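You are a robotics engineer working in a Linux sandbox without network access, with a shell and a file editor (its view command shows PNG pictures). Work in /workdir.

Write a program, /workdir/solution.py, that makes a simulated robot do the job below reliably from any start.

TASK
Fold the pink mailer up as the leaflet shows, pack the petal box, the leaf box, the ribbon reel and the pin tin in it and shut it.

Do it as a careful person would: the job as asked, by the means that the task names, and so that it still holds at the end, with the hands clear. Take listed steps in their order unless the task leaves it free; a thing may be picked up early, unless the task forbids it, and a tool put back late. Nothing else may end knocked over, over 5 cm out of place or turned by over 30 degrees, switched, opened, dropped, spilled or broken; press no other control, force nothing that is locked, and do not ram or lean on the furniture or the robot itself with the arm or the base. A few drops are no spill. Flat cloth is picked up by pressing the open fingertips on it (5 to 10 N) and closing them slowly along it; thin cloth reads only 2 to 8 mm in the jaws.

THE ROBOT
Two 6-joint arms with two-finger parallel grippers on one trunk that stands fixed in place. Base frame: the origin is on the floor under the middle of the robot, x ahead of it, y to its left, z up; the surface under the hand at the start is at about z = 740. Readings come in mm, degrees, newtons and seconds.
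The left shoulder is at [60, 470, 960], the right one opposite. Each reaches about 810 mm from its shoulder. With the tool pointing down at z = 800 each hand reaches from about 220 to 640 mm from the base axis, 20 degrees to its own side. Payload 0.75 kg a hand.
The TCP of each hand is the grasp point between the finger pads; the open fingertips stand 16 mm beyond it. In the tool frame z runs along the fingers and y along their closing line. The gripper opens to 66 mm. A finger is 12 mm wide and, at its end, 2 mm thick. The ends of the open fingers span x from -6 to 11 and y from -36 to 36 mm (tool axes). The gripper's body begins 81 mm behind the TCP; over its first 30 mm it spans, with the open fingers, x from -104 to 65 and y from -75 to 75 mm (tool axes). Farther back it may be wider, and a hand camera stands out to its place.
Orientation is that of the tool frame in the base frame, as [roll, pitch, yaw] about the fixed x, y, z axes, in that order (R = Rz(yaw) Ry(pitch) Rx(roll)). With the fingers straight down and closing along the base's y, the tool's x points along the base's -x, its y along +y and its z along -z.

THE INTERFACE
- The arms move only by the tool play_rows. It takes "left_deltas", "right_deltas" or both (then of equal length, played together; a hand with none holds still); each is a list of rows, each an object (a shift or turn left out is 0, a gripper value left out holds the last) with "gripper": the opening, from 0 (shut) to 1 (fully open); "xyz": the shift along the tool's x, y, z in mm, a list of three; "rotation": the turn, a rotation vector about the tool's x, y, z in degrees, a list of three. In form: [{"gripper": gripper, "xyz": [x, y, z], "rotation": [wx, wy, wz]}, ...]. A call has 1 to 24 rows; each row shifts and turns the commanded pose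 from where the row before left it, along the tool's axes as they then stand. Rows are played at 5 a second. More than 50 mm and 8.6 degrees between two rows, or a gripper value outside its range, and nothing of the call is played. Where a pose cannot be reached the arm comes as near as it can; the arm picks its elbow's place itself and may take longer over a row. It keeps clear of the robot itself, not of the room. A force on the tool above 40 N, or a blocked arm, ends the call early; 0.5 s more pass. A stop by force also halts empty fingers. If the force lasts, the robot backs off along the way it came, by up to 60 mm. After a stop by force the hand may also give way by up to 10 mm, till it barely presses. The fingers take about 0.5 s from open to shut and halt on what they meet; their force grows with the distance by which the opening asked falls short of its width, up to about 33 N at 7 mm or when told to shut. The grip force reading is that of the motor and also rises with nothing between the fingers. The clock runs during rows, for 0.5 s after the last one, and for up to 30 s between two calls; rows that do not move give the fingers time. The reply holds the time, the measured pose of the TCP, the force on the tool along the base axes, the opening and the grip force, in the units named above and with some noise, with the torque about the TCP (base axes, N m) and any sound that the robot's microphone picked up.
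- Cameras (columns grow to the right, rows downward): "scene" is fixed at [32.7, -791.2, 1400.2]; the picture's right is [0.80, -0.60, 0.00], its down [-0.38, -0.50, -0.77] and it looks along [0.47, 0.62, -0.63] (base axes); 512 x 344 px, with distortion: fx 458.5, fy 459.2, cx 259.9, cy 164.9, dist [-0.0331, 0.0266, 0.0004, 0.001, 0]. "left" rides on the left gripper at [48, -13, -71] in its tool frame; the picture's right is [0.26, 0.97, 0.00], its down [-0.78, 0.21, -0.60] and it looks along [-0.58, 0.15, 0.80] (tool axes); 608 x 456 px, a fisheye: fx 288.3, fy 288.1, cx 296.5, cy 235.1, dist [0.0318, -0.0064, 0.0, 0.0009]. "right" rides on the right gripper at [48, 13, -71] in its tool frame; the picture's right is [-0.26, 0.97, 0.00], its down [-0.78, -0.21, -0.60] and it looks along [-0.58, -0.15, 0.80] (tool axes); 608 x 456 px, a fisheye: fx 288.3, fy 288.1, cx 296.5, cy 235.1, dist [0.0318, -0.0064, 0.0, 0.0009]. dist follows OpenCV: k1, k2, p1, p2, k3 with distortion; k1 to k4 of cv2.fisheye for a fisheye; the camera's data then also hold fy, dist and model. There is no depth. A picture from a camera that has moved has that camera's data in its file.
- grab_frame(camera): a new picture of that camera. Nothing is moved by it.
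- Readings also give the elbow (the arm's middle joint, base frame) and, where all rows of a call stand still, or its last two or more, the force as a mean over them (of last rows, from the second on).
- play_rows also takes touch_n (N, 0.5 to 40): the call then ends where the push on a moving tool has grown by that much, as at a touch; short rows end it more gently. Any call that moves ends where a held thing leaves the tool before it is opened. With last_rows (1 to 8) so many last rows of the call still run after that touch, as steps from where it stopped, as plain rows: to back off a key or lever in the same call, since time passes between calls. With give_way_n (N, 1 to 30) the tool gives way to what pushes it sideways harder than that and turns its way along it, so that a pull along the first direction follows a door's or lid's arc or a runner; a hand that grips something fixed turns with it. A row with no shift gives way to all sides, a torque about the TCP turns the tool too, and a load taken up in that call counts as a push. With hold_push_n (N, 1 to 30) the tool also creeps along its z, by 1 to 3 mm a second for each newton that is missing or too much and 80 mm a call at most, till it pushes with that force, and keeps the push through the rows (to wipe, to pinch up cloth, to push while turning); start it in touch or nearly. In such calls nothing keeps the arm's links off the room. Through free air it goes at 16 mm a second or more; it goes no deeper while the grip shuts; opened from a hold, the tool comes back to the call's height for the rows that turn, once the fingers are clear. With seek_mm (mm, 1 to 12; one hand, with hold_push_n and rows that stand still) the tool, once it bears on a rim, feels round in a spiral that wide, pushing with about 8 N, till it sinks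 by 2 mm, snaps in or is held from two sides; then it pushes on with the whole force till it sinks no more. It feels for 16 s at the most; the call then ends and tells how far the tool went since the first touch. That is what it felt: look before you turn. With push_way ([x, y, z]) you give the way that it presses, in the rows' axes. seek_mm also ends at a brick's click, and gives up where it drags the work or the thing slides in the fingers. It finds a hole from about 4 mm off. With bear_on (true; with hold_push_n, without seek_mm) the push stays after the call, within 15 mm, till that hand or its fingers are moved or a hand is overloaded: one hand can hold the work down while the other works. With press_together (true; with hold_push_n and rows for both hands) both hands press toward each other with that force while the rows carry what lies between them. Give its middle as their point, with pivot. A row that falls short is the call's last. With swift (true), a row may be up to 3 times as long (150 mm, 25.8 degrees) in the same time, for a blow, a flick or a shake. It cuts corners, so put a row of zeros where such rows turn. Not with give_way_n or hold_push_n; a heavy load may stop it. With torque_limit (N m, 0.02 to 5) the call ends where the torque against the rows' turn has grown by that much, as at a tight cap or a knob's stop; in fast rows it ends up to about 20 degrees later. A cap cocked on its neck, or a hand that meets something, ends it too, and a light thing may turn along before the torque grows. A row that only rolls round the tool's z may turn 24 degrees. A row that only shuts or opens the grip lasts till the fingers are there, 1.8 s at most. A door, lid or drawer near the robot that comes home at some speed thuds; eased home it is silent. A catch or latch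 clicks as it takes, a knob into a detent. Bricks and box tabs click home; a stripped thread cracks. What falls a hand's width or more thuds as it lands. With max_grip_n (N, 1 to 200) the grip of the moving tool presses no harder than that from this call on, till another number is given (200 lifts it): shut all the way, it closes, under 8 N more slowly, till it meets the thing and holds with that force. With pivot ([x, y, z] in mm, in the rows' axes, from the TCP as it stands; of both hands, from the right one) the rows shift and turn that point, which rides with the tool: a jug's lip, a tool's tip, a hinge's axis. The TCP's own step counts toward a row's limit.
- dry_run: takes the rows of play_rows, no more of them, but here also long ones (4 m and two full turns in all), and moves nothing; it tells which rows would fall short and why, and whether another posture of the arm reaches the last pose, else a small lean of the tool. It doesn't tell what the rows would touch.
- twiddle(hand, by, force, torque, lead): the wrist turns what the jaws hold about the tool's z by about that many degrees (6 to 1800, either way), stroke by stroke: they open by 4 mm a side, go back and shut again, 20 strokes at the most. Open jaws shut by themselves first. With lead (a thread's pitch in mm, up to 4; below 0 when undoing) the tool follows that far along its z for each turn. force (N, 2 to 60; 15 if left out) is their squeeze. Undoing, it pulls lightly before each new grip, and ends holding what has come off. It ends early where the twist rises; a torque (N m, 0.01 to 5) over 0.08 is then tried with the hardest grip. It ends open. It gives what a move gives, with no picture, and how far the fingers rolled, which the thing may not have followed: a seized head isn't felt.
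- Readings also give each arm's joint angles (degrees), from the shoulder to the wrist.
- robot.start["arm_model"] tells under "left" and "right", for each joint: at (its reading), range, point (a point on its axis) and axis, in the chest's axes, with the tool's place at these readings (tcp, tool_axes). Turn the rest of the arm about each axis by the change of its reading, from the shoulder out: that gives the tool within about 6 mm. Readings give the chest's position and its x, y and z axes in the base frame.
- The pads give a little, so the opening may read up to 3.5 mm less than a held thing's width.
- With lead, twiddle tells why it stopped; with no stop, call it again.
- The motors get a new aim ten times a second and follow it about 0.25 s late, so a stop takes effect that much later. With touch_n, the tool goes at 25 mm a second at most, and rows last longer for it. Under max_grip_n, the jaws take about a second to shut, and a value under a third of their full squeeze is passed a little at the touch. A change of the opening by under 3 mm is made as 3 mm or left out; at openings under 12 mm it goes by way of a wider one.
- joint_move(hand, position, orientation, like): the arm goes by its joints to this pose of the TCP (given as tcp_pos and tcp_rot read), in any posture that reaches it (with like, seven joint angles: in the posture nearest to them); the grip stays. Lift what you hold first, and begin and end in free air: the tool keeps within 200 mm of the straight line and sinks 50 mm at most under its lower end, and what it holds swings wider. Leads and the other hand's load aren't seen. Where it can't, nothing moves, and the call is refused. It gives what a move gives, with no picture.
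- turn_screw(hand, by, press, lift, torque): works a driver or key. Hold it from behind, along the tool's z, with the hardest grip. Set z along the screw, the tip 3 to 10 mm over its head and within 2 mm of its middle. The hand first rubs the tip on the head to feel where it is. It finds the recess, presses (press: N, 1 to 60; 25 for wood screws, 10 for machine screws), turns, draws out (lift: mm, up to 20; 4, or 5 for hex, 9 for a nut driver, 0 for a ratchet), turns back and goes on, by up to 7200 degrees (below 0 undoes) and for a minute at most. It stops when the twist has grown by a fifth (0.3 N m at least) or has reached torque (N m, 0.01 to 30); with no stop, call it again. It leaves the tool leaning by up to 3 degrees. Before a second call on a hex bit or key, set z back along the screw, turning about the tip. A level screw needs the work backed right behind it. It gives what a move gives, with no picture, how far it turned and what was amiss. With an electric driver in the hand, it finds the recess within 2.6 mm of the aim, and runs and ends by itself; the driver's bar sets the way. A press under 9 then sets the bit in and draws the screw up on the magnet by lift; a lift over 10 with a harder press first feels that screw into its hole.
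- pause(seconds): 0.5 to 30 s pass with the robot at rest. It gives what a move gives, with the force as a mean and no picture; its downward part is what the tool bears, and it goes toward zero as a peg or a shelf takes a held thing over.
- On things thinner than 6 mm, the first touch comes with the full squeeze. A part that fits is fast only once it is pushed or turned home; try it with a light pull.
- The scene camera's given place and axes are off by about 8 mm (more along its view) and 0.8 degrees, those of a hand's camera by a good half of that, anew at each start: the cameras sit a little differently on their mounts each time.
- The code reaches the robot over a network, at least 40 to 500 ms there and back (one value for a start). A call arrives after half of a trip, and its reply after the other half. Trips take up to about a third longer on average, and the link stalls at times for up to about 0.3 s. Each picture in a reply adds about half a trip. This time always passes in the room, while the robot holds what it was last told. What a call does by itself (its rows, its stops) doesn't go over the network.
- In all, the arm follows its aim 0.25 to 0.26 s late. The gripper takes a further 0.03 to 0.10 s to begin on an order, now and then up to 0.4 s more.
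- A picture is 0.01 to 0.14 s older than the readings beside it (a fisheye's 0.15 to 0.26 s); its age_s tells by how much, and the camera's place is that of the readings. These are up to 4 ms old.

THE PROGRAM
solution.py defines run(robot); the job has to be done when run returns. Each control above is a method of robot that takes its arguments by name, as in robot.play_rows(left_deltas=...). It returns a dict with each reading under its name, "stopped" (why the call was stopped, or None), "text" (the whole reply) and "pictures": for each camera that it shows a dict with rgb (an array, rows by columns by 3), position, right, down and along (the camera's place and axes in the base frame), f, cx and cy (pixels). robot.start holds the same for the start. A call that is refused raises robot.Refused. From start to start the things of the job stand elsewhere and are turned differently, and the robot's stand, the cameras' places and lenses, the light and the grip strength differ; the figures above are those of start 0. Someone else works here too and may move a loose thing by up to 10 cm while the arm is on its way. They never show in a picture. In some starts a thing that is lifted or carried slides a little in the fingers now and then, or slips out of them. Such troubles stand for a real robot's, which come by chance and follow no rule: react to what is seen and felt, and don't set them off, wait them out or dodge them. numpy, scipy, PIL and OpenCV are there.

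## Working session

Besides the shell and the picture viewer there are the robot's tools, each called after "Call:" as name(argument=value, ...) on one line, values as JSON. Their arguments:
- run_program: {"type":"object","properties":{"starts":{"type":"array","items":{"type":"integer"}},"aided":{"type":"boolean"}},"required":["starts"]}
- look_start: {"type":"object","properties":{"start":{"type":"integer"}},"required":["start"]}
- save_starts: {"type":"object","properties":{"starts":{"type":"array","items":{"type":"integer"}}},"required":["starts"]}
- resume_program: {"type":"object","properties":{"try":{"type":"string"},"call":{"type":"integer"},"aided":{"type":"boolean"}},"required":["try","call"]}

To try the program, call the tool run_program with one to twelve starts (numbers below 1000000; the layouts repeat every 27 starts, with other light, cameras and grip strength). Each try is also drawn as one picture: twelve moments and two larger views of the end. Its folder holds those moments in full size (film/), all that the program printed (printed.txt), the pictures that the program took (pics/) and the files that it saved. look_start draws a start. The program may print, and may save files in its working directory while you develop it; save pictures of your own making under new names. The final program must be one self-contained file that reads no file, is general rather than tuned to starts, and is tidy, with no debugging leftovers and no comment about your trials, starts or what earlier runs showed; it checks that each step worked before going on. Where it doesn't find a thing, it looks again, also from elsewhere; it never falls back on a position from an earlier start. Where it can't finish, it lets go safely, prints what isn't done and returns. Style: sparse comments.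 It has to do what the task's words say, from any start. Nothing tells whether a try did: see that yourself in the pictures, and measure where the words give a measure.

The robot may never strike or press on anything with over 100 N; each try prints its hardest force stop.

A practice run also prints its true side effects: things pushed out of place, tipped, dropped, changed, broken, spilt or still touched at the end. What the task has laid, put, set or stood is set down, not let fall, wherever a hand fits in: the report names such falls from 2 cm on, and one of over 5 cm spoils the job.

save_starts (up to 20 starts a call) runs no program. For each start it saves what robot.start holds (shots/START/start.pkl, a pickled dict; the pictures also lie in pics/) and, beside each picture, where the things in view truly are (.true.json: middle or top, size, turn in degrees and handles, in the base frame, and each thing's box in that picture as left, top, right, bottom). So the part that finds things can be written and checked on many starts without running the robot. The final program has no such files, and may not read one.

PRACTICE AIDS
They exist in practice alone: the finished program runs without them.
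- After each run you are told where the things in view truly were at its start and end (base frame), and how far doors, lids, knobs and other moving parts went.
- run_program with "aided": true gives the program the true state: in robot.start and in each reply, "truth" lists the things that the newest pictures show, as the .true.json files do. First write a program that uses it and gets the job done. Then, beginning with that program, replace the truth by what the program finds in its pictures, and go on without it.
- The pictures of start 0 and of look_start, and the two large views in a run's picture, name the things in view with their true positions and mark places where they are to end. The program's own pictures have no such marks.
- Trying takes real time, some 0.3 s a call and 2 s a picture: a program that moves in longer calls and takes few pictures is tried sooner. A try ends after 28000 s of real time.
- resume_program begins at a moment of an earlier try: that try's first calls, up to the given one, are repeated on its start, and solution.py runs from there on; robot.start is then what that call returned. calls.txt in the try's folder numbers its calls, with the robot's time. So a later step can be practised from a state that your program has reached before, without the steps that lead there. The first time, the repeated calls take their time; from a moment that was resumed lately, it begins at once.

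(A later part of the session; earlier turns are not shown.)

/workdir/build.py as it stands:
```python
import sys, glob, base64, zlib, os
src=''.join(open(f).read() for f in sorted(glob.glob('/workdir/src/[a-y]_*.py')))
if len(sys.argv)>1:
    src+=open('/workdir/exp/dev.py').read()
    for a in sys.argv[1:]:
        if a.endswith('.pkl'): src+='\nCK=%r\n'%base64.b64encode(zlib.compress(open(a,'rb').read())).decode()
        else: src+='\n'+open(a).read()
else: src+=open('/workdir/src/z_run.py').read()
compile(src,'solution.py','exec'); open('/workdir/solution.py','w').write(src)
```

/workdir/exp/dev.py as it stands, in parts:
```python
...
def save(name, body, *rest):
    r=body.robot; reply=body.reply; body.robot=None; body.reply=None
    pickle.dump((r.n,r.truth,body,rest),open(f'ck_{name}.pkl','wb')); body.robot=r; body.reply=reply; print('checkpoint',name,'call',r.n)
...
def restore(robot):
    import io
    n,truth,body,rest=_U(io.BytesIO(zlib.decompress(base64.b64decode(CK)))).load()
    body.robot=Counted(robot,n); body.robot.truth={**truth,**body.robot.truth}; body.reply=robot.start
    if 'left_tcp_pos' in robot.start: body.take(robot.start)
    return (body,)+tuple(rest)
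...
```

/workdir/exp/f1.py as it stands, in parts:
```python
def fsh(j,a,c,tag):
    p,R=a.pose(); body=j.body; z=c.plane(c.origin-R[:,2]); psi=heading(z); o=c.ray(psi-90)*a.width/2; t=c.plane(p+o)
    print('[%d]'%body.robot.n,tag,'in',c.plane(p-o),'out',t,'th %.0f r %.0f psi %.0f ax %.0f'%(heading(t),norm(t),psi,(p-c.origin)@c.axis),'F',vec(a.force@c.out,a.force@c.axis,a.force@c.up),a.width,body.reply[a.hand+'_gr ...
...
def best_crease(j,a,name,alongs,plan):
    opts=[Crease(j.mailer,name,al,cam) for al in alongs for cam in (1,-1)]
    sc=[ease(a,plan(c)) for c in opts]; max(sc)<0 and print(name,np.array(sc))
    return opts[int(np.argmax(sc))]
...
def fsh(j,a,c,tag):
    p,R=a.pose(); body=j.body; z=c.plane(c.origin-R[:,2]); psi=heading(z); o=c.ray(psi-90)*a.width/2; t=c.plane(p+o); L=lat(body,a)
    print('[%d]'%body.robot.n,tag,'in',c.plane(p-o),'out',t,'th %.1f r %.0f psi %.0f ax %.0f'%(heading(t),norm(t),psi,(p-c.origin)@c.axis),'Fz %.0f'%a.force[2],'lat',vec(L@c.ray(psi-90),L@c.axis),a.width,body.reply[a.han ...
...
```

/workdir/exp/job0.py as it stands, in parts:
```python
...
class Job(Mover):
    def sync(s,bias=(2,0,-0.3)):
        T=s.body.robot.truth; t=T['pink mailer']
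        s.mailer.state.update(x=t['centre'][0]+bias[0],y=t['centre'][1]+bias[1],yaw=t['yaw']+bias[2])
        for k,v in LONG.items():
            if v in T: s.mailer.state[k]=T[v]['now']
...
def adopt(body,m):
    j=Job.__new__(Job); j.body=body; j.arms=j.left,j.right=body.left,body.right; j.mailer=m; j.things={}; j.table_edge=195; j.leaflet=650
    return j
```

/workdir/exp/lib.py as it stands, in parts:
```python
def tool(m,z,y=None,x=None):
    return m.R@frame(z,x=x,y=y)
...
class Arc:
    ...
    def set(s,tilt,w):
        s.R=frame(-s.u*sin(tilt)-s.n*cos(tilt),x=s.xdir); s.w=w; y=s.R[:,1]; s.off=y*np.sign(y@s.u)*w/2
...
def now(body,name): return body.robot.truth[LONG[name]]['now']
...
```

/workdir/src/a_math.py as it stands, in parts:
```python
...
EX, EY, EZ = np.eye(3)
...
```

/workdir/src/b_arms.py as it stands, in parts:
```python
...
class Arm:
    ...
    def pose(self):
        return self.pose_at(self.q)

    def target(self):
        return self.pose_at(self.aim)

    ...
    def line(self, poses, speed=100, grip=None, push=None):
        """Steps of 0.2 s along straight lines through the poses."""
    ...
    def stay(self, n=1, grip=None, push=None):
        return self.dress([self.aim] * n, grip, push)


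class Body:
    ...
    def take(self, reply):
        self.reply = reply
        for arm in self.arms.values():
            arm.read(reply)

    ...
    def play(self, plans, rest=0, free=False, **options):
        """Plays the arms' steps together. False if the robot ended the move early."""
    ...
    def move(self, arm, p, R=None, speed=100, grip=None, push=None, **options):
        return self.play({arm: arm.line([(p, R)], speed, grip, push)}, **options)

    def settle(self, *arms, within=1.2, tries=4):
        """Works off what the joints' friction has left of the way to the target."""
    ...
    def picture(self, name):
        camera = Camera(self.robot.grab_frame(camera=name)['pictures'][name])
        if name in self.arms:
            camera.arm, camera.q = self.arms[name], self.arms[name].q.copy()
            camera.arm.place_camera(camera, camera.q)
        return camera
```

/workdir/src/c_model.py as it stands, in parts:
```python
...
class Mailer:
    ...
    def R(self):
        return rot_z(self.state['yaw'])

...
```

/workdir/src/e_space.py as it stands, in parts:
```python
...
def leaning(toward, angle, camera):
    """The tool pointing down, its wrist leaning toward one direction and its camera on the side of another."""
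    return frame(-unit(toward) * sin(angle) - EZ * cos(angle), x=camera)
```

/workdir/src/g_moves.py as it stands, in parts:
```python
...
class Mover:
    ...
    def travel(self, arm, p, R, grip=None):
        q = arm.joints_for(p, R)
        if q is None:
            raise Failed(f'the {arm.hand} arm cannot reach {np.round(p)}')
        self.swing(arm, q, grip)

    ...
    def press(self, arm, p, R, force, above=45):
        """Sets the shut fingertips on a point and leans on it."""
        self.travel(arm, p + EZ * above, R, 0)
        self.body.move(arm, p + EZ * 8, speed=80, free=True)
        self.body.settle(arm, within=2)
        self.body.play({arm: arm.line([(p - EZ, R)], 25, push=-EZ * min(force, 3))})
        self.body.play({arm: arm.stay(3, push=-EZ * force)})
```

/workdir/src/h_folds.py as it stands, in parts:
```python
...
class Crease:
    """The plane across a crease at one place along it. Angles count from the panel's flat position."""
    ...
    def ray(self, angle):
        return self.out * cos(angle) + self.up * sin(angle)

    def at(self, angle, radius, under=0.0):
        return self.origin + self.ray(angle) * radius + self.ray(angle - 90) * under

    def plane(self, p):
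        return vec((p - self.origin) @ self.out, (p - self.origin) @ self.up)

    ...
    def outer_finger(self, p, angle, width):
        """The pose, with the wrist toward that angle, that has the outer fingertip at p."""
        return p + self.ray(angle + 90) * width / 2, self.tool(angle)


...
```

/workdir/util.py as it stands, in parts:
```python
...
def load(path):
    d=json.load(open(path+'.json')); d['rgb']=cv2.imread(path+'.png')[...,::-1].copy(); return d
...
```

```bash
cd /workdir; cat exp/f1.py exp/lib.py exp/e15.py exp/e12.py util.py mont.py; ls runs v shots
```

```text
def fsh(j,a,c,tag):
    p,R=a.pose(); body=j.body; z=c.plane(c.origin-R[:,2]); psi=heading(z); o=c.ray(psi-90)*a.width/2; t=c.plane(p+o)
    print('[%d]'%body.robot.n,tag,'in',c.plane(p-o),'out',t,'th %.0f r %.0f psi %.0f ax %.0f'%(heading(t),norm(t),psi,(p-c.origin)@c.axis),'F',vec(a.force@c.out,a.force@c.axis,a.force@c.up),a.width,body.reply[a.hand+'_grasp_force'],tline(body))
def pry_poses(c,r,lean):
    anchor=c.at(0,r+4-OPEN,-1.4)
    return [(anchor+c.ray(a-90)*OPEN/2,c.tool(a)) for a in (87,90+lean/2,90+lean)]
def best_crease(j,a,name,alongs,plan):
    opts=[Crease(j.mailer,name,al,cam) for al in alongs for cam in (1,-1)]
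    sc=[ease(a,plan(c)) for c in opts]; max(sc)<0 and print(name,np.array(sc))
    return opts[int(np.argmax(sc))]
def pry(j,a,name,alongs,r,lean,N=14,G=8,n=4):
    body=j.body; c=best_crease(j,a,name,alongs,lambda c:pry_poses(c,r,lean)); p,R=pry_poses(c,r,lean)[0]
    j.travel(a,p+EZ*45,R,OPEN); body.move(a,p+EZ*6,free=True); body.settle(a)
    body.move(a,p-EZ*1.5,speed=20,push=-3*EZ); side=np.sign(R[:,1]@c.out); a.lever=-side*15
    body.play({a:a.stay(3,push=-N*EZ)}); fsh(j,a,c,'down')
    body.play({a:a.stay(3,grip=50)},max_grip_n=G); fsh(j,a,c,'squeeze')
    w=a.width; anchor=a.target()[0]-c.ray(-3)*w/2; a.lever=-side*w/2; last=87
    for t in np.linspace(87,90+lean,n+1)[1:]:
        body.play({a:a.line([(anchor+c.ray(k-90)*w/2,c.tool(k)) for k in np.linspace(last,t,4)[1:]],50)}); fsh(j,a,c,'%.0f'%t); last=t
    body.play({a:a.stay(2,push=-3*EZ)})
    body.play({a:a.stay(3,grip=OPEN)},max_grip_n=200); fsh(j,a,c,'open')
    body.play({a:a.stay(2,push=np.zeros(3))}); a.lever=0
    body.move(a,a.target()[0]+c.ray(last-30)*45); fsh(j,a,c,'up')
def drag(s,pl,pr,goal,f=10):
    b,m=s.body,s.mailer; a0=vec(*[m.state[k] for k in ('x','y','yaw')]); pts={s.left:pl,s.right:pr}
    Rs={a:leaning(EY*a.side,25,-EX) for a in s.arms}
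    for a in s.arms: s.press(a,m.at(*pts[a],3),Rs[a],f)
    n=12; plans={}
    for a in s.arms:
        path=[Mailer(*(a0+(vec(*goal)-a0)*i/n)).at(*pts[a],2) for i in range(n+1)]
        plans[a]=[]
        for u,v in zip(path,path[1:]):
            for t in (0.5,1): plans[a].append((a.joints_for(u+(v-u)*t,Rs[a],a.aim),0,-EZ*f+unit(v-u)*f*0.3))
    b.play(plans,rest=1)
    for a in s.arms: show(b,a,'dragged')
    b.play({a:a.stay(2,push=[0,0,0]) for a in s.arms}); b.play({a:a.line([(a.target()[0]+EZ*50,None)]) for a in s.arms})
def lat(body,a):
    p,R=a.reading; M=vec(*body.reply[a.hand+'_moment'])+np.cross(R[:,2]*0.1997,a.force)
    return np.cross(M,R[:,2])/0.2157
_fsh=fsh
def fsh(j,a,c,tag):
    p,R=a.pose(); body=j.body; z=c.plane(c.origin-R[:,2]); psi=heading(z); o=c.ray(psi-90)*a.width/2; t=c.plane(p+o); L=lat(body,a)
    print('[%d]'%body.robot.n,tag,'in',c.plane(p-o),'out',t,'th %.1f r %.0f psi %.0f ax %.0f'%(heading(t),norm(t),psi,(p-c.origin)@c.axis),'Fz %.0f'%a.force[2],'lat',vec(L@c.ray(psi-90),L@c.axis),a.width,body.reply[a.hand+'_grasp_force'],tline(body))
def pry(j,a,name,alongs,r,leans,N=18,G=10,speed=100):
    body=j.body; c=best_crease(j,a,name,alongs,lambda c:pry_poses(c,r,30)); p,R=pry_poses(c,r,30)[0]
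    j.travel(a,p+EZ*45,R,OPEN); body.move(a,p+EZ*6,free=True); body.settle(a)
    body.move(a,p-EZ*1.5,speed=20,push=-3*EZ); side=np.sign(R[:,1]@c.out); a.lever=-side*15
    body.play({a:a.stay(3,push=-N*EZ)})
    body.play({a:a.stay(8,grip=50)},max_grip_n=G); fsh(j,a,c,'squeeze')
    w=a.width; anchor=a.target()[0]-c.ray(-3)*w/2; a.lever=-side*w/2; last=87
    for t in leans:
        t+=90
        if t==last: body.play({a:a.stay(20)})
        else: body.play({a:[(a.joints_for(anchor+c.ray(k-90)*w/2,c.tool(k),a.aim),a.grip,a.push) for k in np.linspace(last,t,1+int(np.ceil(abs(t-last)/7)))[1:]]},rest=1)
        fsh(j,a,c,'%.0f'%t); last=t
    body.play({a:a.stay(2,push=-3*EZ)})
    body.play({a:a.stay(3,grip=OPEN)},max_grip_n=200)
    body.play({a:a.stay(2,push=np.zeros(3))}); a.lever=0
    body.move(a,a.target()[0]+c.ray(last-30)*45); fsh(j,a,c,'up')
def pry(j,a,name,alongs,r,lean,N=17,G=12):
    body=j.body; c=best_crease(j,a,name,alongs,lambda c:pry_poses(c,r,lean)); p,R=pry_poses(c,r,lean)[0]
    j.travel(a,p+EZ*45,R,OPEN); body.move(a,p+EZ*6,free=True); body.settle(a)
    side=np.sign(R[:,1]@c.out); w=r+4.5
    body.move(a,p-EZ*2,speed=20,push=-4*EZ)
    body.play({a:[s for g in np.linspace(OPEN,w,4)[1:] for s in a.stay(1,grip=g)]},rest=1); fsh(j,a,c,'closed')
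    a.lever=-side*15; body.play({a:a.stay(3,push=-N*EZ)})
    body.play({a:a.stay(4,grip=w-9)},max_grip_n=G); fsh(j,a,c,'squeeze')
    w=a.width; anchor=a.target()[0]-c.ray(-3)*w/2; a.lever=-side*w/2
    body.play({a:[(a.joints_for(anchor+c.ray(k-90)*w/2,c.tool(k),a.aim),a.grip,-EZ*(N-(k-87)*0.1)) for k in np.linspace(87,90+lean,2+int(lean/6))[1:]]},rest=1)
    fsh(j,a,c,'lifted'); ok=a.width>a.grip+1
    body.play({a:a.stay(3,grip=OPEN)},max_grip_n=200); fsh(j,a,c,'open')
    body.play({a:a.stay(2,push=np.zeros(3))}); a.lever=0
    body.move(a,a.target()[0]+c.ray(70)*45); fsh(j,a,c,'up')
    return ok
def pry(j,a,name,alongs,r,lean,N=15,G=10):
    body=j.body; c=best_crease(j,a,name,alongs,lambda c:pry_poses(c,r,lean)); p,R=pry_poses(c,r,lean)[0]
    j.travel(a,p+EZ*45,R,OPEN); body.move(a,p+EZ*6,free=True); body.settle(a)
    side=np.sign(R[:,1]@c.out); w=r+6
    body.move(a,p-EZ*2,speed=20,push=-3*EZ)
    body.play({a:[s for g in np.linspace(OPEN,w,3)[1:] for s in a.stay(1,grip=g)]},rest=1)
    a.lever=-side*20; body.play({a:a.stay(3,push=-N*EZ-c.out*1.5)})
    body.play({a:a.stay(6,grip=w-14)},max_grip_n=G); fsh(j,a,c,'squeeze')
    w=a.width; anchor=a.target()[0]-c.ray(-3)*w/2; a.lever=-side*w/2
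    body.play({a:[(a.joints_for(anchor+c.ray(k-90)*w/2,c.tool(k),a.aim),a.grip,a.push) for k in np.linspace(87,90+lean,2+int(lean/1.2))[1:]]},rest=10)
    fsh(j,a,c,'lifted'); ok=a.width>w-4.5
    body.play({a:a.stay(3,grip=OPEN)},max_grip_n=200)
    body.play({a:a.stay(2,push=np.zeros(3))}); a.lever=0
    body.move(a,a.target()[0]+c.ray(70)*45); fsh(j,a,c,'up')
    return ok
def tool(m,z,y=None,x=None):
    return m.R@frame(z,x=x,y=y)
def go(body,a,p,R,grip=None,up=70,speed=180):
    q=a.joints_for(p+[0,0,up],R,None)
    if q is None: raise Failed('no reach %s'%p)
    body.play({a:a.swing(q,speed,grip)},free=True)
def rise(body,a,dz=80,grip=None):
    p,R=a.pose(); body.play({a:a.line([(a.target()[0],None)],push=[0,0,0])+[]}); body.move(a,a.target()[0]+[0,0,dz],grip=grip)
def hold(body,m,a,x,y,R,f=12):
    go(body,a,m.at(x,y,30),R,0); body.move(a,m.at(x,y,12),free=True); body.settle(a,within=2)
    body.move(a,m.at(x,y,3),speed=30); body.play({a:a.stay(3,push=[0,0,-f])}); show(body,a,'hold',m)
class Arc:
    """hinge point h, outward dir u (flat), up dir n; finger = trailing finger corner"""
    def __init__(s,body,a,m,h,u,tilt,w,xdir):
        s.body,s.a,s.m=body,a,m; s.h=m.at(*h); s.u=m.R@vec(*u); s.n=EZ; s.xdir=m.R@vec(*xdir); s.set(tilt,w)
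    def set(s,tilt,w):
        s.R=frame(-s.u*sin(tilt)-s.n*cos(tilt),x=s.xdir); s.w=w; y=s.R[:,1]; s.off=y*np.sign(y@s.u)*w/2
    def uz(s,u,z): return s.h+s.u*u+s.n*z-s.off
    def pol(s,th,r,t=0): return s.uz(r*cos(th)+t*sin(th),r*sin(th)-t*cos(th))
    def rad(s,th): return s.u*cos(th)+s.n*sin(th)
    def sh(s,tag):
        d=s.a.pose()[0]+s.off-s.h; h=vec(d@s.u,d@s.n); print('[%d]'%s.body.robot.n,tag,h,'th %.1f r %.1f'%(heading(h),norm(h)),'F',s.a.force@s.m.R,s.a.width,tline(s.body))
    def pry(s,r,ths,f=5):
        body,a=s.body,s.a
        go(body,a,s.uz(r+5,20),s.R,s.w); print(a.q)
        body.move(a,s.uz(r+5,5),free=True); body.settle(a)
        body.move(a,s.uz(r+5,-1),speed=20,push=-3*EZ); s.sh('down')
        body.move(a,s.pol(0,r,0.8),speed=20,push=-s.u*f-EZ); s.sh('push')
        for th in ths:
            body.move(a,s.pol(th,r,0.8),speed=30,push=-s.rad(th)*f); s.sh(th)
        body.move(a,s.pol(th,r+10),speed=40,push=[0,0,0]); s.sh('off')
    def path(s,pts,speed=50,each=False):
        if each:
            for p in pts: s.body.play({s.a:s.a.line([(s.pol(*p),s.R)],speed,s.w)}); s.sh(p)
        else: s.body.play({s.a:s.a.line([(s.pol(*p),s.R) for p in pts],speed,s.w)}); s.sh(pts[-1])
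def dry(body,a,poses):
    rows=[]; c=a.command
    for p,R in poses:
        n=(p-R@TIP,R); rows.append({'xyz':(c[1].T@(n[0]-c[0])).tolist(),'rotation':rotvec(c[1].T@n[1]).tolist()}); c=n
    return body.robot._r.dry_run(**{a.hand+'_deltas':rows})
def now(body,name): return body.robot.truth[LONG[name]]['now']
def pry2(j,A,r,f,ths,name,travel=True):
    body,a=A.body,A.a
    if travel: j.travel(a,A.uz(r+5,45),A.R,A.w)
    body.move(a,A.uz(r+5,6),A.R,free=True); body.settle(a)
    body.move(a,A.uz(r+5,-2),speed=20,push=-2.5*EZ)
    body.move(a,A.uz(r-1,-1.6),speed=20,push=-A.u*f-1.5*EZ); A.sh('push')
    d=a.pose()[0]+A.off-A.h; r=d@A.u; z=d[2]
    for th in ths:
        body.move(a,A.pol(th,r,-z),speed=40,push=-A.rad(th)*f); A.sh(th)
        if now(body,name)<2 and th>10:
            body.move(a,A.pol(th,r+10),speed=40,push=[0,0,0]); return None
    return r
def anchor_pry(j,a,h,u,xdir,r,name,N=22,tilts=(-4,-10,-17,-24,-30),w=57,G=200,t0=3.2):
    body,m=j.body,j.mailer; h=m.at(*h); u=m.R@vec(*u); xdir=m.R@vec(*xdir)
    Rt=lambda t:frame(-u*sin(t)-EZ*cos(t),x=xdir)
    out=lambda R:R[:,1]*np.sign(R[:,1]@u)
    def sh(tag):
        p,R=a.pose(); o=out(R)*a.width/2
        print('[%d]'%body.robot.n,tag,'lead',vec((p-o-h)@u,(p-o-h)[2]),'trail',vec((p+o-h)@u,(p+o-h)[2]),'F',vec(a.force@u,a.force@np.cross(EZ,u),a.force[2]),a.width,body.reply[a.hand+'_grasp_force'],tline(body))
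    c=h+u*(r+4-33)
    j.travel(a,c+EZ*45,Rt(t0),66); print(a.q)
    body.move(a,c+EZ*7,free=True); body.settle(a)
    body.move(a,c-EZ*1,speed=20,push=-3*EZ); body.play({a:a.stay(3,push=-N*EZ)}); sh('down')
    body.play({a:a.stay(3,grip=w)},max_grip_n=G); sh('squeeze')
    lead=a.target()[0]-out(Rt(t0))*a.width/2
    for t in tilts:
        t1=np.degrees(np.arcsin(-a.target()[1][:,2]@u))
        body.play({a:a.line([(lead+out(Rt(k))*a.width/2,Rt(k)) for k in np.linspace(t1,t,3)[1:]],40)}); sh(t)
    body.play({a:a.stay(3,grip=66)},max_grip_n=200); sh('open')
    body.play({a:a.stay(3,push=[0,0,0])}); body.move(a,a.target()[0]+EZ*30); sh('up')
def run(robot):
    body,m=restore(robot); L,R=body.left,body.right; j=adopt(body,m); j.sync()
    j.press(L,m.at(0,-5,3),leaning(-m.R[:,1],45,m.R[:,1]),16)
    k=best_crease(j,R,'flap',(0,),lambda c:[c.outer_finger(c.at(a,45),b,30) for a,b in ((5,60),(90,100))]); th=m.state['flap']; w=30
    c=Crease(m,'back',0); c.camera=k.camera
    E=k.at(th,47.8,1.4); f=k.ray(60-5.6)
    j.travel(R,*k.outer_finger(E+c.out*15+EZ*35,60,w),grip=w)
    low=E-f*(k.plane(E)[1]-0.5)/f[2]
    body.move(R,*k.outer_finger(low+c.out*10,60,w),free=True); body.settle(R)
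    body.move(R,*k.outer_finger(low-c.out*2,60,w),speed=30); fsh(j,R,c,'in')
    for t,r,psi in ((6,196,52),(12,190,42),(18,175,36),(21,150,33),(22,122,32)):
        body.move(R,*c.outer_finger(c.at(t,r,1.4),psi,w),speed=50); fsh(j,R,c,t)
    body.play({R:R.line([(c.at(24,122),c.tool(30))],30,grip=0)},rest=3); fsh(j,R,c,'pinch')
    for t in (45,65,85,105):
        body.play({R:R.line([(c.at(a,122),c.tool(a-6)) for a in (t-10,t)],50,push=c.ray(t)*3+c.ray(t+90)*t*0.025)},rest=2); fsh(j,R,c,t)
    for psi in (85,70):
        body.play({R:R.line([(c.at(105,122),c.tool(psi))],50)},rest=6); fsh(j,R,c,'psi')
    body.play({R:R.line([(c.at(a,122),c.tool(min(a,70))) for a in (85,70,60)],50,push=[0,0,0])},rest=2); fsh(j,R,c,'back')
    body.play({R:R.stay(3,grip=60)}); body.move(R,c.at(60,230)); fsh(j,R,c,'out')
    body.picture('scene'); body.play({R:R.stay(1)}); j.sync(); print(tline(body)); save('p4',body,m)
def run(robot):
    body,m=restore(robot); L,R=body.left,body.right; j=adopt(body,m); j.sync()
    pry(j,R,'flap',(-30,0,30),47.8,27); j.sync(); j.park(R)
    pry(j,L,'front',(-30,),53.2,27); j.sync(); j.park(L); save('p3',body,m)
    j.press(R,m.at(35,40,3),leaning(-EY,40,-EX),12)
    c=best_crease(j,L,'front',(-35,),lambda c:[c.outer_finger(c.at(a,45),b,30) for a,b in ((5,68),(140,92))]); th=m.state['front']; w=30
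    E=lambda t:c.at(t,53.2,1.4); f=c.ray(90-22-5.6)
    j.travel(L,*c.outer_finger(E(th)+c.out*15+EZ*35,68,w),grip=w)
    low=E(th)-f*(c.plane(E(th))[1]-0.5)/f[2]; d=norm(E(th)-low)
    body.move(L,*c.outer_finger(low+c.out*10,68,w),free=True); body.settle(L)
    body.move(L,*c.outer_finger(low,68,w),speed=30,push=-c.out*2); fsh(j,L,c,'in')
    for t in (25,40,55): body.move(L,*c.outer_finger(E(t)-f*d,68,w),speed=40,push=-c.ray(t-50)*3); fsh(j,L,c,t)
    last=55
    for top,wait in ((75,0),(100,0),(100,20),(100,60),(115,0),(130,0),(140,0)):
        psi=lambda t:np.clip(t-25,68,92)
        body.play({L:L.line([c.outer_finger(c.at(t,43,1.4),psi(t),w) for t in np.linspace(last,top,5)[1:]],50,push=c.ray(top+90)*3)},rest=wait+1); fsh(j,L,c,'top %d'%top)
        last=now(body,'front')-45
        body.play({L:L.line([c.outer_finger(c.at(t,43,1.4),psi(t),w) for t in np.linspace(top,last,5)[1:]],50,push=[0,0,0])},rest=1); fsh(j,L,c,'  back')
import glob, json, pickle, sys, time
for f in sorted(glob.glob('/workdir/src/[a-y]_*.py')): exec(compile(open(f).read(),f,'exec'))
from mont import mont
np.set_printoptions(precision=1, suppress=True, linewidth=200)
def load(path):
    d=json.load(open(path+'.json')); d['rgb']=cv2.imread(path+'.png')[...,::-1].copy(); return d
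def rpy(r): return Rotation.from_euler('xyz', r, degrees=True).as_matrix()
def truth(s):
    th={}
    for c in ['scene','left','right']:
        for t in json.load(open(f'/workdir/shots/{s}/pics/000_{c}.true.json'))['things']: th[t['name']]=t
    return th
import sys, cv2, numpy as np
def mont(files, cols, scale, out, label=True):
    ims=[cv2.imread(f) if isinstance(f,str) else f for f in files]
    h=max(i.shape[0] for i in ims); w=max(i.shape[1] for i in ims)
    H,W=int(h*scale),int(w*scale)
    rows=(len(ims)+cols-1)//cols
    M=np.zeros((rows*H,cols*W,3),np.uint8)
    for k,i in enumerate(ims):
        r=cv2.resize(i,(int(i.shape[1]*scale),int(i.shape[0]*scale)),interpolation=cv2.INTER_CUBIC if scale>1 else cv2.INTER_AREA)
        if label and isinstance(files[k],str): cv2.putText(r,files[k][-28:],(3,12),0,0.4,(0,255,255),1)
        M[(k//cols)*H:(k//cols)*H+r.shape[0],(k%cols)*W:(k%cols)*W+r.shape[1]]=r
    cv2.imwrite(out,M)
if __name__=='__main__':
    mont(sys.argv[4:],int(sys.argv[2]),float(sys.argv[3]),sys.argv[1])
runs:
003_start15
004_start15
004_start17
005_start17
006_start17
007_start17
008_start17
009_start17
010_start17
011_start17
012_start17
013_start17
014_start17
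015_start17
016_start17
017_start17
018_start17
019_start17
020_start17
021_start17
022_start17
023_start17
024_start17
025_start17
026_start17
027_start17
028_start17
029_start17

shots:
0
1
10
11
12
13
14
15
16
17
18
19
2
20
21
22
23
24
25
26
3
4
5
6
7
8
9

v:
a.png
b.png
```

```bash
cd /workdir; ls runs/029_start17 runs/029_start17/film start0/pics; cat runs/029_start17/printed.txt; cat shots/17/pics/000_scene.true.json | python3 -c "import json,sys; d=json.load(sys.stdin); [print(t) for t in d['things']]"
```

```text
runs/029_start17:
calls.txt
film
film.png
printed.txt
solution.py

runs/029_start17/film:
00_204s.png
01_221s.png
02_221s.png
03_233s.png
04_246s.png
05_261s.png
06_261s.png
07_275s.png
08_291s.png
09_308s.png
10_308s.png
11_310s.png

start0/pics:
000_left.json
000_left.png
000_right.json
000_right.png
000_scene.json
000_scene.png
[146] in in [179.2  16. ] out [205.3   1. ] th 0.3 r 205 psi 60 ax -4 Fz 8 lat [2.  7.9] 30.1 0.7 M373,49,741 -164 t0 F=4.3 T=11.8
[147] 6 in [173.   35.5] out [196.8  17. ] th 4.9 r 198 psi 52 ax -1 Fz -3 lat [ 0.7 -6.1] 30.1 0.0 M373,49,741 -164 t0 F=4.3 B=2.9 L=2.5 T=12.7
[148] 12 in [168.8  57. ] out [189.1  34.8] th 10.4 r 192 psi 42 ax -1 Fz 2 lat [-0.3  0.3] 30.1 0.1 M373,49,741 -164 t0 F=4.3 B=5.8 L=5.1 T=13.9
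[149] 18 in [152.9  73.3] out [170.9  49. ] th 16.0 r 178 psi 37 ax -0 Fz 2 lat [-0.  2.] 30.2 0.8 M373,49,741 -164 t0 F=4.3 B=9.6 L=7.9 T=14.9
[150] 21 in [129.7  74.5] out [146.4  49.3] th 18.6 r 155 psi 34 ax -2 Fz 2 lat [0.5 4. ] 30.2 0.7 M373,49,741 -164 t0 F=4.3 B=13.1 L=10.0 T=14.0
[151] 22 in [102.9  65.5] out [119.2  40.1] th 18.6 r 126 psi 33 ax -1 Fz 2 lat [0.8 6.3] 30.2 1.2 M373,49,741 -164 t0 F=4.3 B=14.0 L=10.6 T=13.9
[152] pinch in [111.3  49.6] out [112.3  47.9] th 23.1 r 122 psi 30 ax -1 Fz 3 lat [-2.1  2. ] 2.0 32.3 M373,49,741 -164 t0 F=4.3 B=17.4 L=11.3 T=11.2
[153] 45 in [92.3 79.8] out [93.6 78.3] th 39.9 r 122 psi 39 ax -2 Fz -9 lat [9.4 1.2] 2.0 32.5 M373,49,741 -164 t0 F=4.3 B=40.8 T=5.1
[154] 65 in [ 55.4 107.8] out [ 57.2 106.8] th 61.8 r 121 psi 59 ax -1 Fz -4 lat [8.7 5.2] 2.1 32.7 M373,49,741 -164 t0 F=4.3 B=65.3 L=-3.9 T=3.8
[155] 85 in [ 13.1 119.4] out [ 15.2 118.9] th 82.7 r 120 psi 78 ax -1 Fz -5 lat [12.4  7.7] 2.2 32.6 M373,49,741 -164 t0 F=4.3 B=87.2 L=-5.3 T=2.4
Traceback (most recent call last):
  File "solution.py", line 1123, in run
    body.play({R:R.line([(c.at(a,122),c.tool(a-6)) for a in (t-10,t)],50,push=c.ray(t)*3+c.ray(t+90)*t*0.025)},rest=2); fsh(j,R,c,t)
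                 ~~~~~~^^^^^^^^^^^^^^^^^^^^^^^^^^^^^^^^^^^^^^^^^^^^^^^^^^^^^^^^^^^^^^^^^^^^^^^^^^^^^^^^^^^^^^
  File "solution.py", line 306, in line
    raise Failed(f'the {self.hand} arm cannot reach {np.round(b[0])}')
<run_path>.Failed: the right arm cannot reach [380.  29. 859.]
{'name': 'pink mailer', 'centre': [313.0, 48.0, 741.0], 'size': [176.0, 109.0, 3.0], 'yaw': -88.0, 'tilt': 0, 'foot_top_z': [740.0, 743.0], 'box': [273, 180, 339, 238]}
{'name': 'petal box', 'centre': [377.0, 341.0, 749.0], 'size': [70.0, 48.0, 18.0], 'yaw': -130.0, 'tilt': 0, 'foot_top_z': [740.0, 758.0], 'box': [205, 271, 250, 309]}
{'name': 'pink mailer inside', 'top': [317.0, 48.0, 743.0], 'size': [132.0, 82.0], 'yaw': -88.0}
{'name': 'leaf box', 'centre': [284.0, -254.0, 748.0], 'size': [66.0, 36.0, 17.0], 'yaw': -111.0, 'tilt': 0, 'foot_top_z': [740.0, 757.0], 'box': [338, 135, 362, 153]}
{'name': 'ribbon reel', 'centre': [543.0, 245.0, 749.0], 'size': [50.0, 50.0, 18.0], 'yaw': -92.0, 'tilt': 0, 'foot_top_z': [740.0, 758.0], 'box': [168, 220, 192, 242]}
{'name': 'pin tin', 'centre': [466.0, -199.0, 748.0], 'size': [43.0, 43.0, 17.0], 'yaw': -123.0, 'tilt': 0, 'foot_top_z': [740.0, 757.0], 'box': [277, 135, 292, 146]}
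{'name': 'pink mailer left inner wall', 'centre': [307.0, 222.0, 741.0], 'handles': [[307.0, 241.0, 741.0]], 'moves': 'turns', 'axis': [1.0, 0.03, 0.0], 'pivot': [308.0, 196.0, 741.0], 'now': 0.0, 'shut_open': [90.0, 0.0], 'box': [258, 243, 313, 275]}
{'name': 'pink mailer left wall top', 'centre': [308.0, 193.0, 741.0], 'moves': 'turns', 'axis': [1.0, 0.03, 0.0], 'pivot': [308.0, 190.0, 741.0], 'now': 0.0, 'shut_open': [90.0, 0.0], 'box': [266, 241, 314, 256]}
{'name': 'pink mailer left outer wall', 'centre': [309.0, 163.0, 741.0], 'moves': 'turns', 'axis': [1.0, 0.03, 0.0], 'pivot': [310.0, 137.0, 741.0], 'now': -0.0, 'shut_open': [90.0, 0.0], 'box': [265, 225, 321, 255]}
{'name': 'pink mailer left back ear', 'centre': [389.0, 160.0, 741.0], 'handles': [[384.0, 178.0, 741.0]], 'moves': 'turns', 'axis': [1.0, 0.03, 0.0], 'pivot': [392.0, 136.0, 741.0], 'now': 0.0, 'shut_open': [90.0, 0.0], 'box': [250, 218, 273, 238]}
{'name': 'pink mailer right wall top', 'centre': [318.0, -96.0, 741.0], 'moves': 'turns', 'axis': [-1.0, -0.03, 0.0], 'pivot': [318.0, -93.0, 741.0], 'now': 0.0, 'shut_open': [90.0, 0.0], 'box': [305, 167, 343, 178]}
{'name': 'pink mailer right inner wall', 'centre': [319.0, -126.0, 741.0], 'handles': [[320.0, -144.0, 741.0]], 'moves': 'turns', 'axis': [-1.0, -0.03, 0.0], 'pivot': [318.0, -100.0, 741.0], 'now': 0.0, 'shut_open': [90.0, 0.0], 'box': [305, 158, 346, 176]}
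{'name': 'pink mailer right front ear', 'centre': [237.0, -63.0, 741.0], 'handles': [[242.0, -82.0, 741.0]], 'moves': 'turns', 'axis': [-1.0, -0.03, 0.0], 'pivot': [234.0, -39.0, 741.0], 'now': -0.0, 'shut_open': [90.0, 0.0], 'box': [341, 179, 361, 195]}
{'name': 'pink mailer right outer wall', 'centre': [317.0, -67.0, 741.0], 'moves': 'turns', 'axis': [-1.0, -0.03, 0.0], 'pivot': [316.0, -40.0, 741.0], 'now': -0.0, 'shut_open': [90.0, 0.0], 'box': [297, 169, 344, 190]}
{'name': 'pink mailer left front ear', 'centre': [230.0, 154.0, 741.0], 'handles': [[233.0, 173.0, 741.0]], 'moves': 'turns', 'axis': [1.0, 0.03, 0.0], 'pivot': [229.0, 130.0, 741.0], 'now': -0.0, 'shut_open': [90.0, 0.0], 'box': [318, 236, 346, 258]}
{'name': 'pink mailer left lid wing', 'centre': [471.0, 150.0, 741.0], 'handles': [[482.0, 167.0, 741.0]], 'moves': 'turns', 'axis': [1.0, 0.03, 0.0], 'pivot': [469.0, 131.0, 741.0], 'now': 0.0, 'shut_open': [90.0, 0.0], 'box': [213, 205, 252, 223]}
```

View /workdir/start0/pics/000_scene.png

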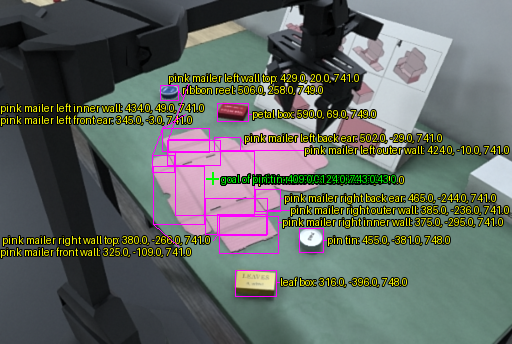

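View /workdir/runs/029_start17/film.png

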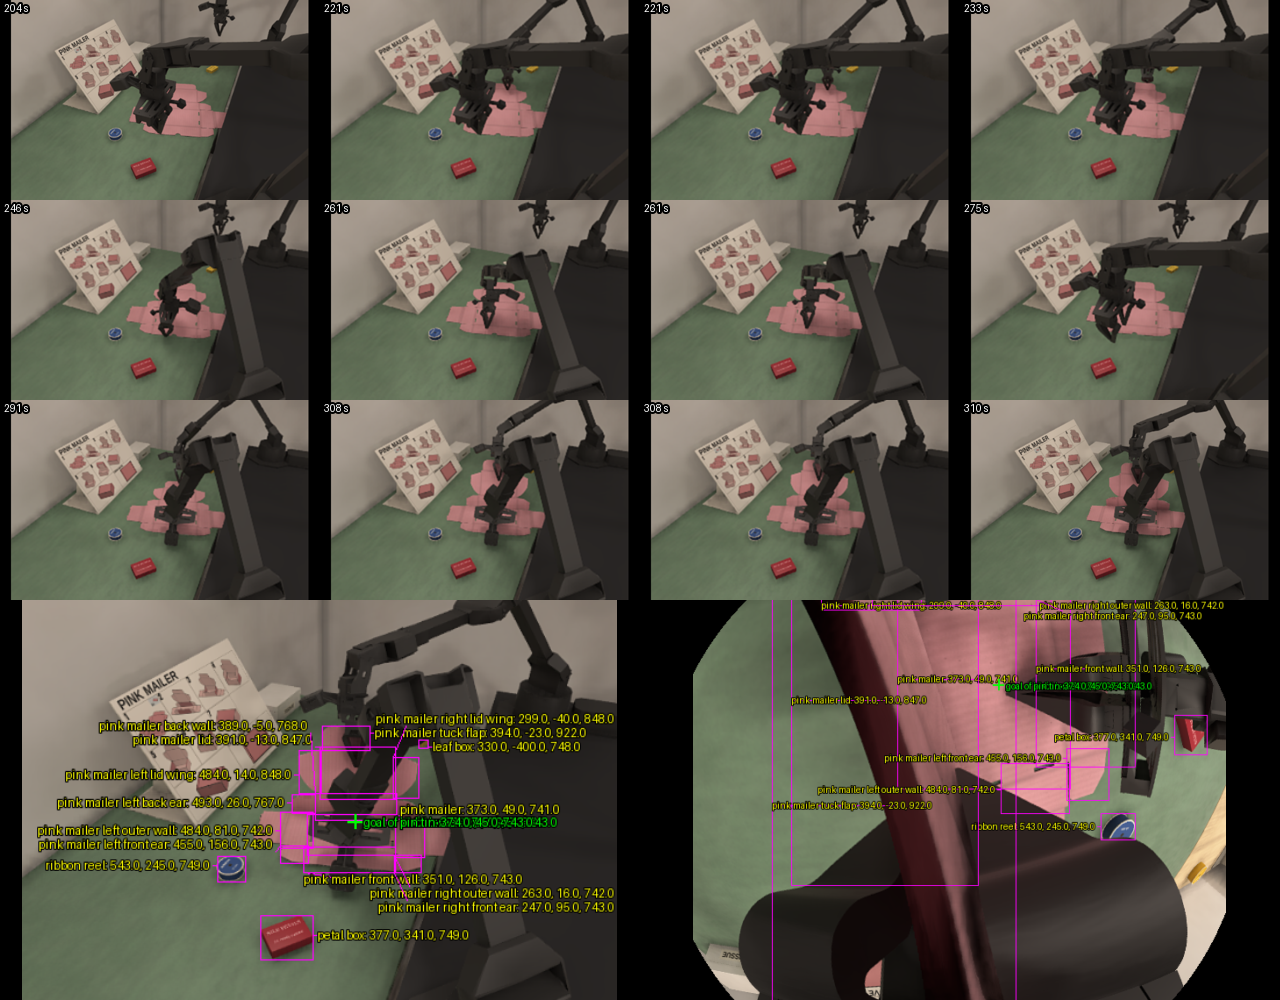

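```bash
cd /workdir; ls pics | head -30; python3 - <<'E'
import json
seen={}
for s in range(27):
  for c in ['scene','left','right']:
    for t in json.load(open(f'shots/{s}/pics/000_{c}.true.json'))['things']:
        if 'shut_open' in t: seen.setdefault(t['name'],set()).add(tuple(t['shut_open']))
for k,v in seen.items(): print(k,v)
E
```

```text
pink mailer left front ear {(90.0, 0.0)}
pink mailer left inner wall {(90.0, 0.0)}
pink mailer left wall top {(90.0, 0.0)}
pink mailer left outer wall {(90.0, 0.0)}
pink mailer right inner wall {(90.0, 0.0)}
pink mailer right wall top {(90.0, 0.0)}
pink mailer front wall {(90.0, 0.0)}
pink mailer left back ear {(90.0, 0.0)}
pink mailer right back ear {(90.0, 0.0)}
pink mailer right outer wall {(90.0, 0.0)}
pink mailer left lid wing {(90.0, 0.0)}
pink mailer right front ear {(90.0, 0.0)}
pink mailer right lid wing {(90.0, 0.0)}
pink mailer lid {(90.0, 0.0)}
pink mailer tuck flap {(90.0, 0.0)}
pink mailer back wall {(90.0, 0.0)}
```

```bash
cd /workdir; cat > exp/e16.py <<'E'
def run(robot):
    body,m=restore(robot); L,R=body.left,body.right; j=adopt(body,m); j.sync()
    j.press(L,m.at(0,-5,3),leaning(-m.R[:,1],45,m.R[:,1]),16)
    k=best_crease(j,R,'flap',(0,),lambda c:[c.outer_finger(c.at(a,45),b,30) for a,b in ((5,60),(90,100))]); th=m.state['flap']; w=30
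    c=Crease(m,'back',0); c.camera=k.camera
    E=k.at(th,47.8,1.4); f=k.ray(60-5.6)
    j.travel(R,*k.outer_finger(E+c.out*15+EZ*35,60,w),grip=w)
    low=E-f*(k.plane(E)[1]-0.5)/f[2]
    body.move(R,*k.outer_finger(low+c.out*10,60,w),free=True); body.settle(R)
    body.move(R,*k.outer_finger(low-c.out*2,60,w),speed=30)
    body.play({R:R.line([c.outer_finger(c.at(t,r,1.4),psi,w) for t,r,psi in ((6,196,52),(12,190,42),(18,175,36),(21,150,33),(22,122,32))],50)})
    body.play({R:R.line([(c.at(24,122),c.tool(30))],30,grip=0)},rest=3); fsh(j,R,c,'pinch')
    body.play({R:R.line([(c.at(a,122),c.tool(a-6)) for a in (35,45,55,65,75)],50,push=c.ray(75)*3+c.ray(165)*2)},rest=2); fsh(j,R,c,75)
    save('p3b',body,m)
    for t,psi in ((85,70),(95,70),(105,70),(115,70),(125,70),(135,70)):
        p=c.at(t,53)+c.ray(psi)*69
        body.play({R:R.line([(p,c.tool(psi))],30,push=c.ray(t+90)*5)},rest=3); fsh(j,R,c,t)
        if now(body,'back')<t-18: break
    t=now(body,'back')-45
    body.play({R:R.line([(c.at(t,53)+c.ray(t-3)*69,c.tool(t-3))],50,push=[0,0,0])},rest=2); fsh(j,R,c,'back')
    body.play({R:R.stay(3,grip=60)}); body.move(R,R.target()[0]+c.ray(t-3)*100); fsh(j,R,c,'out')
E
python3 build.py exp/lib.py exp/job0.py exp/f1.py exp/e16.py runs/028_start17/ck_p3.pkl; tail -3 runs/029_start17/calls.txt
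```

```text
153 304.8 s play_rows
154 307.5 s play_rows
155 310.3 s play_rows
```

Call:
resume_program(try="028_start17", call=139, aided=true)

```text
start 17: the program ran to its end; ended at 321 s after 19 calls; force stops 0; side effects: kit box is still touched; picture: runs/030_start17/film.png
truly, at the start (base frame, mm): pink mailer middle [313.0, 48.0, 741.0], turned -88.0 degrees; petal box middle [377.0, 341.0, 749.0], turned -130.0 degrees; pink mailer inside top [317.0, 48.0, 743.0], turned -88.0 degrees; leaf box middle [284.0, -254.0, 748.0], turned -111.0 degrees; ribbon reel middle [543.0, 245.0, 749.0], turned -92.0 degrees; pin tin middle [466.0, -199.0, 748.0], turned -123.0 degrees; pink mailer left inner wall middle [307.0, 222.0, 741.0], turned to 0.0 degrees (shut 90.0, open 0.0); pink mailer left wall top middle [308.0, 193.0, 741.0], turned to 0.0 degrees (shut 90.0, open 0.0); pink mailer left outer wall middle [309.0, 163.0, 741.0], turned to -0.0 degrees (shut 90.0, open 0.0); pink mailer left back ear middle [389.0, 160.0, 741.0], turned to 0.0 degrees (shut 90.0, open 0.0); pink mailer right wall top middle [318.0, -96.0, 741.0], turned to 0.0 degrees (shut 90.0, open 0.0); pink mailer right inner wall middle [319.0, -126.0, 741.0], turned to 0.0 degrees (shut 90.0, open 0.0); pink mailer right front ear middle [237.0, -63.0, 741.0], turned to -0.0 degrees (shut 90.0, open 0.0); pink mailer right outer wall middle [317.0, -67.0, 741.0], turned to -0.0 degrees (shut 90.0, open 0.0); pink mailer left front ear middle [230.0, 154.0, 741.0], turned to -0.0 degrees (shut 90.0, open 0.0); pink mailer left lid wing middle [471.0, 150.0, 741.0], turned to 0.0 degrees (shut 90.0, open 0.0)
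truly, at the end (base frame, mm): pink mailer middle [373.0, 49.0, 741.0], turned -164.0 degrees; petal box middle [377.0, 341.0, 749.0], turned -130.0 degrees; pink mailer inside top [374.0, 45.0, 743.0], turned -164.0 degrees; leaf box middle [330.0, -400.0, 748.0], turned -111.0 degrees; ribbon reel middle [543.0, 245.0, 749.0], turned -92.0 degrees; pin tin middle [480.0, -401.0, 748.0], turned -123.0 degrees; pink mailer front wall middle [351.0, 126.0, 743.0], turned to 4.3 degrees (shut 90.0, open 0.0); pink mailer back wall middle [391.0, -13.0, 766.0], turned to 67.7 degrees (shut 90.0, open 0.0); pink mailer left outer wall middle [484.0, 81.0, 742.0], turned to 0.0 degrees (shut 90.0, open 0.0); pink mailer right outer wall middle [263.0, 17.0, 742.0], turned to 0.1 degrees (shut 90.0, open 0.0); pink mailer left front ear middle [455.0, 156.0, 743.0], turned to 0.0 degrees (shut 90.0, open 0.0); pink mailer right front ear middle [247.0, 95.0, 743.0], turned to 0.1 degrees (shut 90.0, open 0.0); pink mailer tuck flap middle [418.0, -106.0, 885.0], turned to 6.3 degrees (shut 90.0, open 0.0); pink mailer left back ear middle [495.0, 18.0, 765.0], turned to 0.1 degrees (shut 90.0, open 0.0); pink mailer right back ear middle [287.0, -43.0, 765.0], turned to 0.0 degrees (shut 90.0, open 0.0); pink mailer left wall top middle [512.0, 89.0, 742.0], turned to 0.1 degrees (shut 90.0, open 0.0)
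truly, parts that move: pink mailer left inner wall turns from 90 (shut) to 0 (open) degrees: 0 at the start, 0 to 0 on the way, 0 at the end; pink mailer left wall top turns from 90 (shut) to 0 (open) degrees: 0 at the start, 0 to 0.1 on the way, 0.1 at the end; pink mailer left outer wall turns from 90 (shut) to 0 (open) degrees: -0 at the start, -0 to -0 on the way, 0 at the end; pink mailer left back ear turns from 90 (shut) to 0 (open) degrees: 0 at the start, 0 to 0.1 on the way, 0.1 at the end; pink mailer right wall top turns from 90 (shut) to 0 (open) degrees: 0 at the start, 0 to 0 on the way, -0 at the end; pink mailer right inner wall turns from 90 (shut) to 0 (open) degrees: 0 at the start, 0 to 0 on the way, 0 at the end; pink mailer right front ear turns from 90 (shut) to 0 (open) degrees: -0 at the start, -0 to 0.1 on the way, 0.1 at the end; pink mailer right outer wall turns from 90 (shut) to 0 (open) degrees: -0 at the start, -0 to 0.2 on the way, 0.1 at the end
[148] pinch in [113.  49.] out [114.   47.2] th 22.5 r 123 psi 30 ax -2 Fz 4 lat [-2.8  5.6] 2.0 32.8 M373,49,741 -164 t0 F=4.3 B=16.4 L=12.1 T=11.3
[149] 75 in [ 33.7 117.2] out [ 35.7 116.4] th 72.9 r 122 psi 68 ax -1 Fz -3 lat [11.4  7.9] 2.2 32.8 M373,49,741 -164 t0 F=4.3 B=77.6 L=-5.8 T=2.3
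checkpoint p3b call 149
[150] 85 in [ 23.5 119.1] out [ 26.  118.1] th 77.6 r 121 psi 68 ax -1 Fz -3 lat [14.8  2.4] 2.7 33.0 M373,49,741 -164 t0 F=4.3 B=85.8 L=-12.0 T=-1.4
[151] 95 in [ 14.6 119.2] out [ 17.2 118.1] th 81.7 r 119 psi 68 ax -1 Fz -1 lat [15.1  4.2] 2.8 33.1 M373,49,741 -164 t0 F=4.3 B=94.6 L=-20.4 T=-1.9
[152] 105 in [  7.1 117.9] out [  9.6 116.9] th 85.3 r 117 psi 68 ax -1 Fz 2 lat [11.7  3.7] 2.7 32.9 M373,49,741 -164 t0 F=4.3 B=103.4 L=-29.3 T=-1.5
[153] 115 in [ -3.3 114.4] out [ -0.8 113.4] th 90.4 r 113 psi 68 ax -1 Fz 2 lat [11.6  4.5] 2.7 33.0 M373,49,741 -164 t0 F=4.3 B=114.7 L=-40.4 T=-1.4
[154] 125 in [-10.6 110.7] out [ -8.1 109.7] th 94.2 r 110 psi 69 ax -1 Fz 3 lat [10.7  5.4] 2.7 33.1 M373,49,741 -164 t0 F=4.3 B=123.3 L=-48.6 T=-1.4
[155] 135 in [-16.5 105.8] out [-14.  104.8] th 97.6 r 106 psi 69 ax -1 Fz 5 lat [9.  4.5] 2.7 33.1 M373,49,741 -164 t0 F=4.3 B=132.1 L=-57.7 T=-0.8
[156] back in [  9.6 120.6] out [ 11.6 120.4] th 84.5 r 121 psi 84 ax -1 Fz -2 lat [1.3 3.2] 2.0 32.9 M373,49,741 -164 t0 F=4.3 B=91.0 L=-8.6 T=4.3
[158] out in [-10.1 225.7] out [ 49.7 219.7] th 77.3 r 225 psi 84 ax -1 Fz -3 lat [7.1 8.4] 60.1 0.0 M373,49,741 -164 t0 F=4.3 B=67.7 T=6.3
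```

```bash
cd /workdir; cat > exp/e17.py <<'E'
def run(robot):
    body,m=restore(robot); L,R=body.left,body.right; j=adopt(body,m); j.sync()
    c=Crease(m,'back',0); c.camera=c.axis*np.sign(c.axis@R.pose()[1][:,0])
    last=75
    P=lambda t,psi:(c.at(t,53)+c.ray(psi)*69,c.tool(psi))
    for top,wait in ((120,0),(120,5),(120,25),(135,0),(150,0),(150,10),(160,0)):
        body.play({R:R.line([P(t,min(t,72)) for t in np.linspace(last,top,7)[1:]],50,push=c.ray(top+90)*5)},rest=2)
        if wait: body.take(body.robot.pause(seconds=wait))
        fsh(j,R,c,'top %d %d'%(top,wait))
        last=now(body,'back')*0.56
        body.play({R:R.line([P(t,min(t,72)) for t in np.linspace(top,last,7)[1:]]+[P(last,min(last,84))],50,push=[0,0,0])},rest=1)
        body.play({R:R.stay(3,grip=66)}); body.picture('scene'); fsh(j,R,c,'   rest')
        body.play({R:R.stay(3,grip=0)})
    body.play({R:R.stay(3,grip=66)}); body.move(R,R.target()[0]+c.ray(75)*100); fsh(j,R,c,'out')
    body.take(body.robot.pause(seconds=30)); body.play({R:R.stay(1)}); fsh(j,R,c,'later')
    save('p4',body,m)
E
python3 build.py exp/lib.py exp/job0.py exp/f1.py exp/e17.py runs/030_start17/ck_p3b.pkl
```

```text
(no output)
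```

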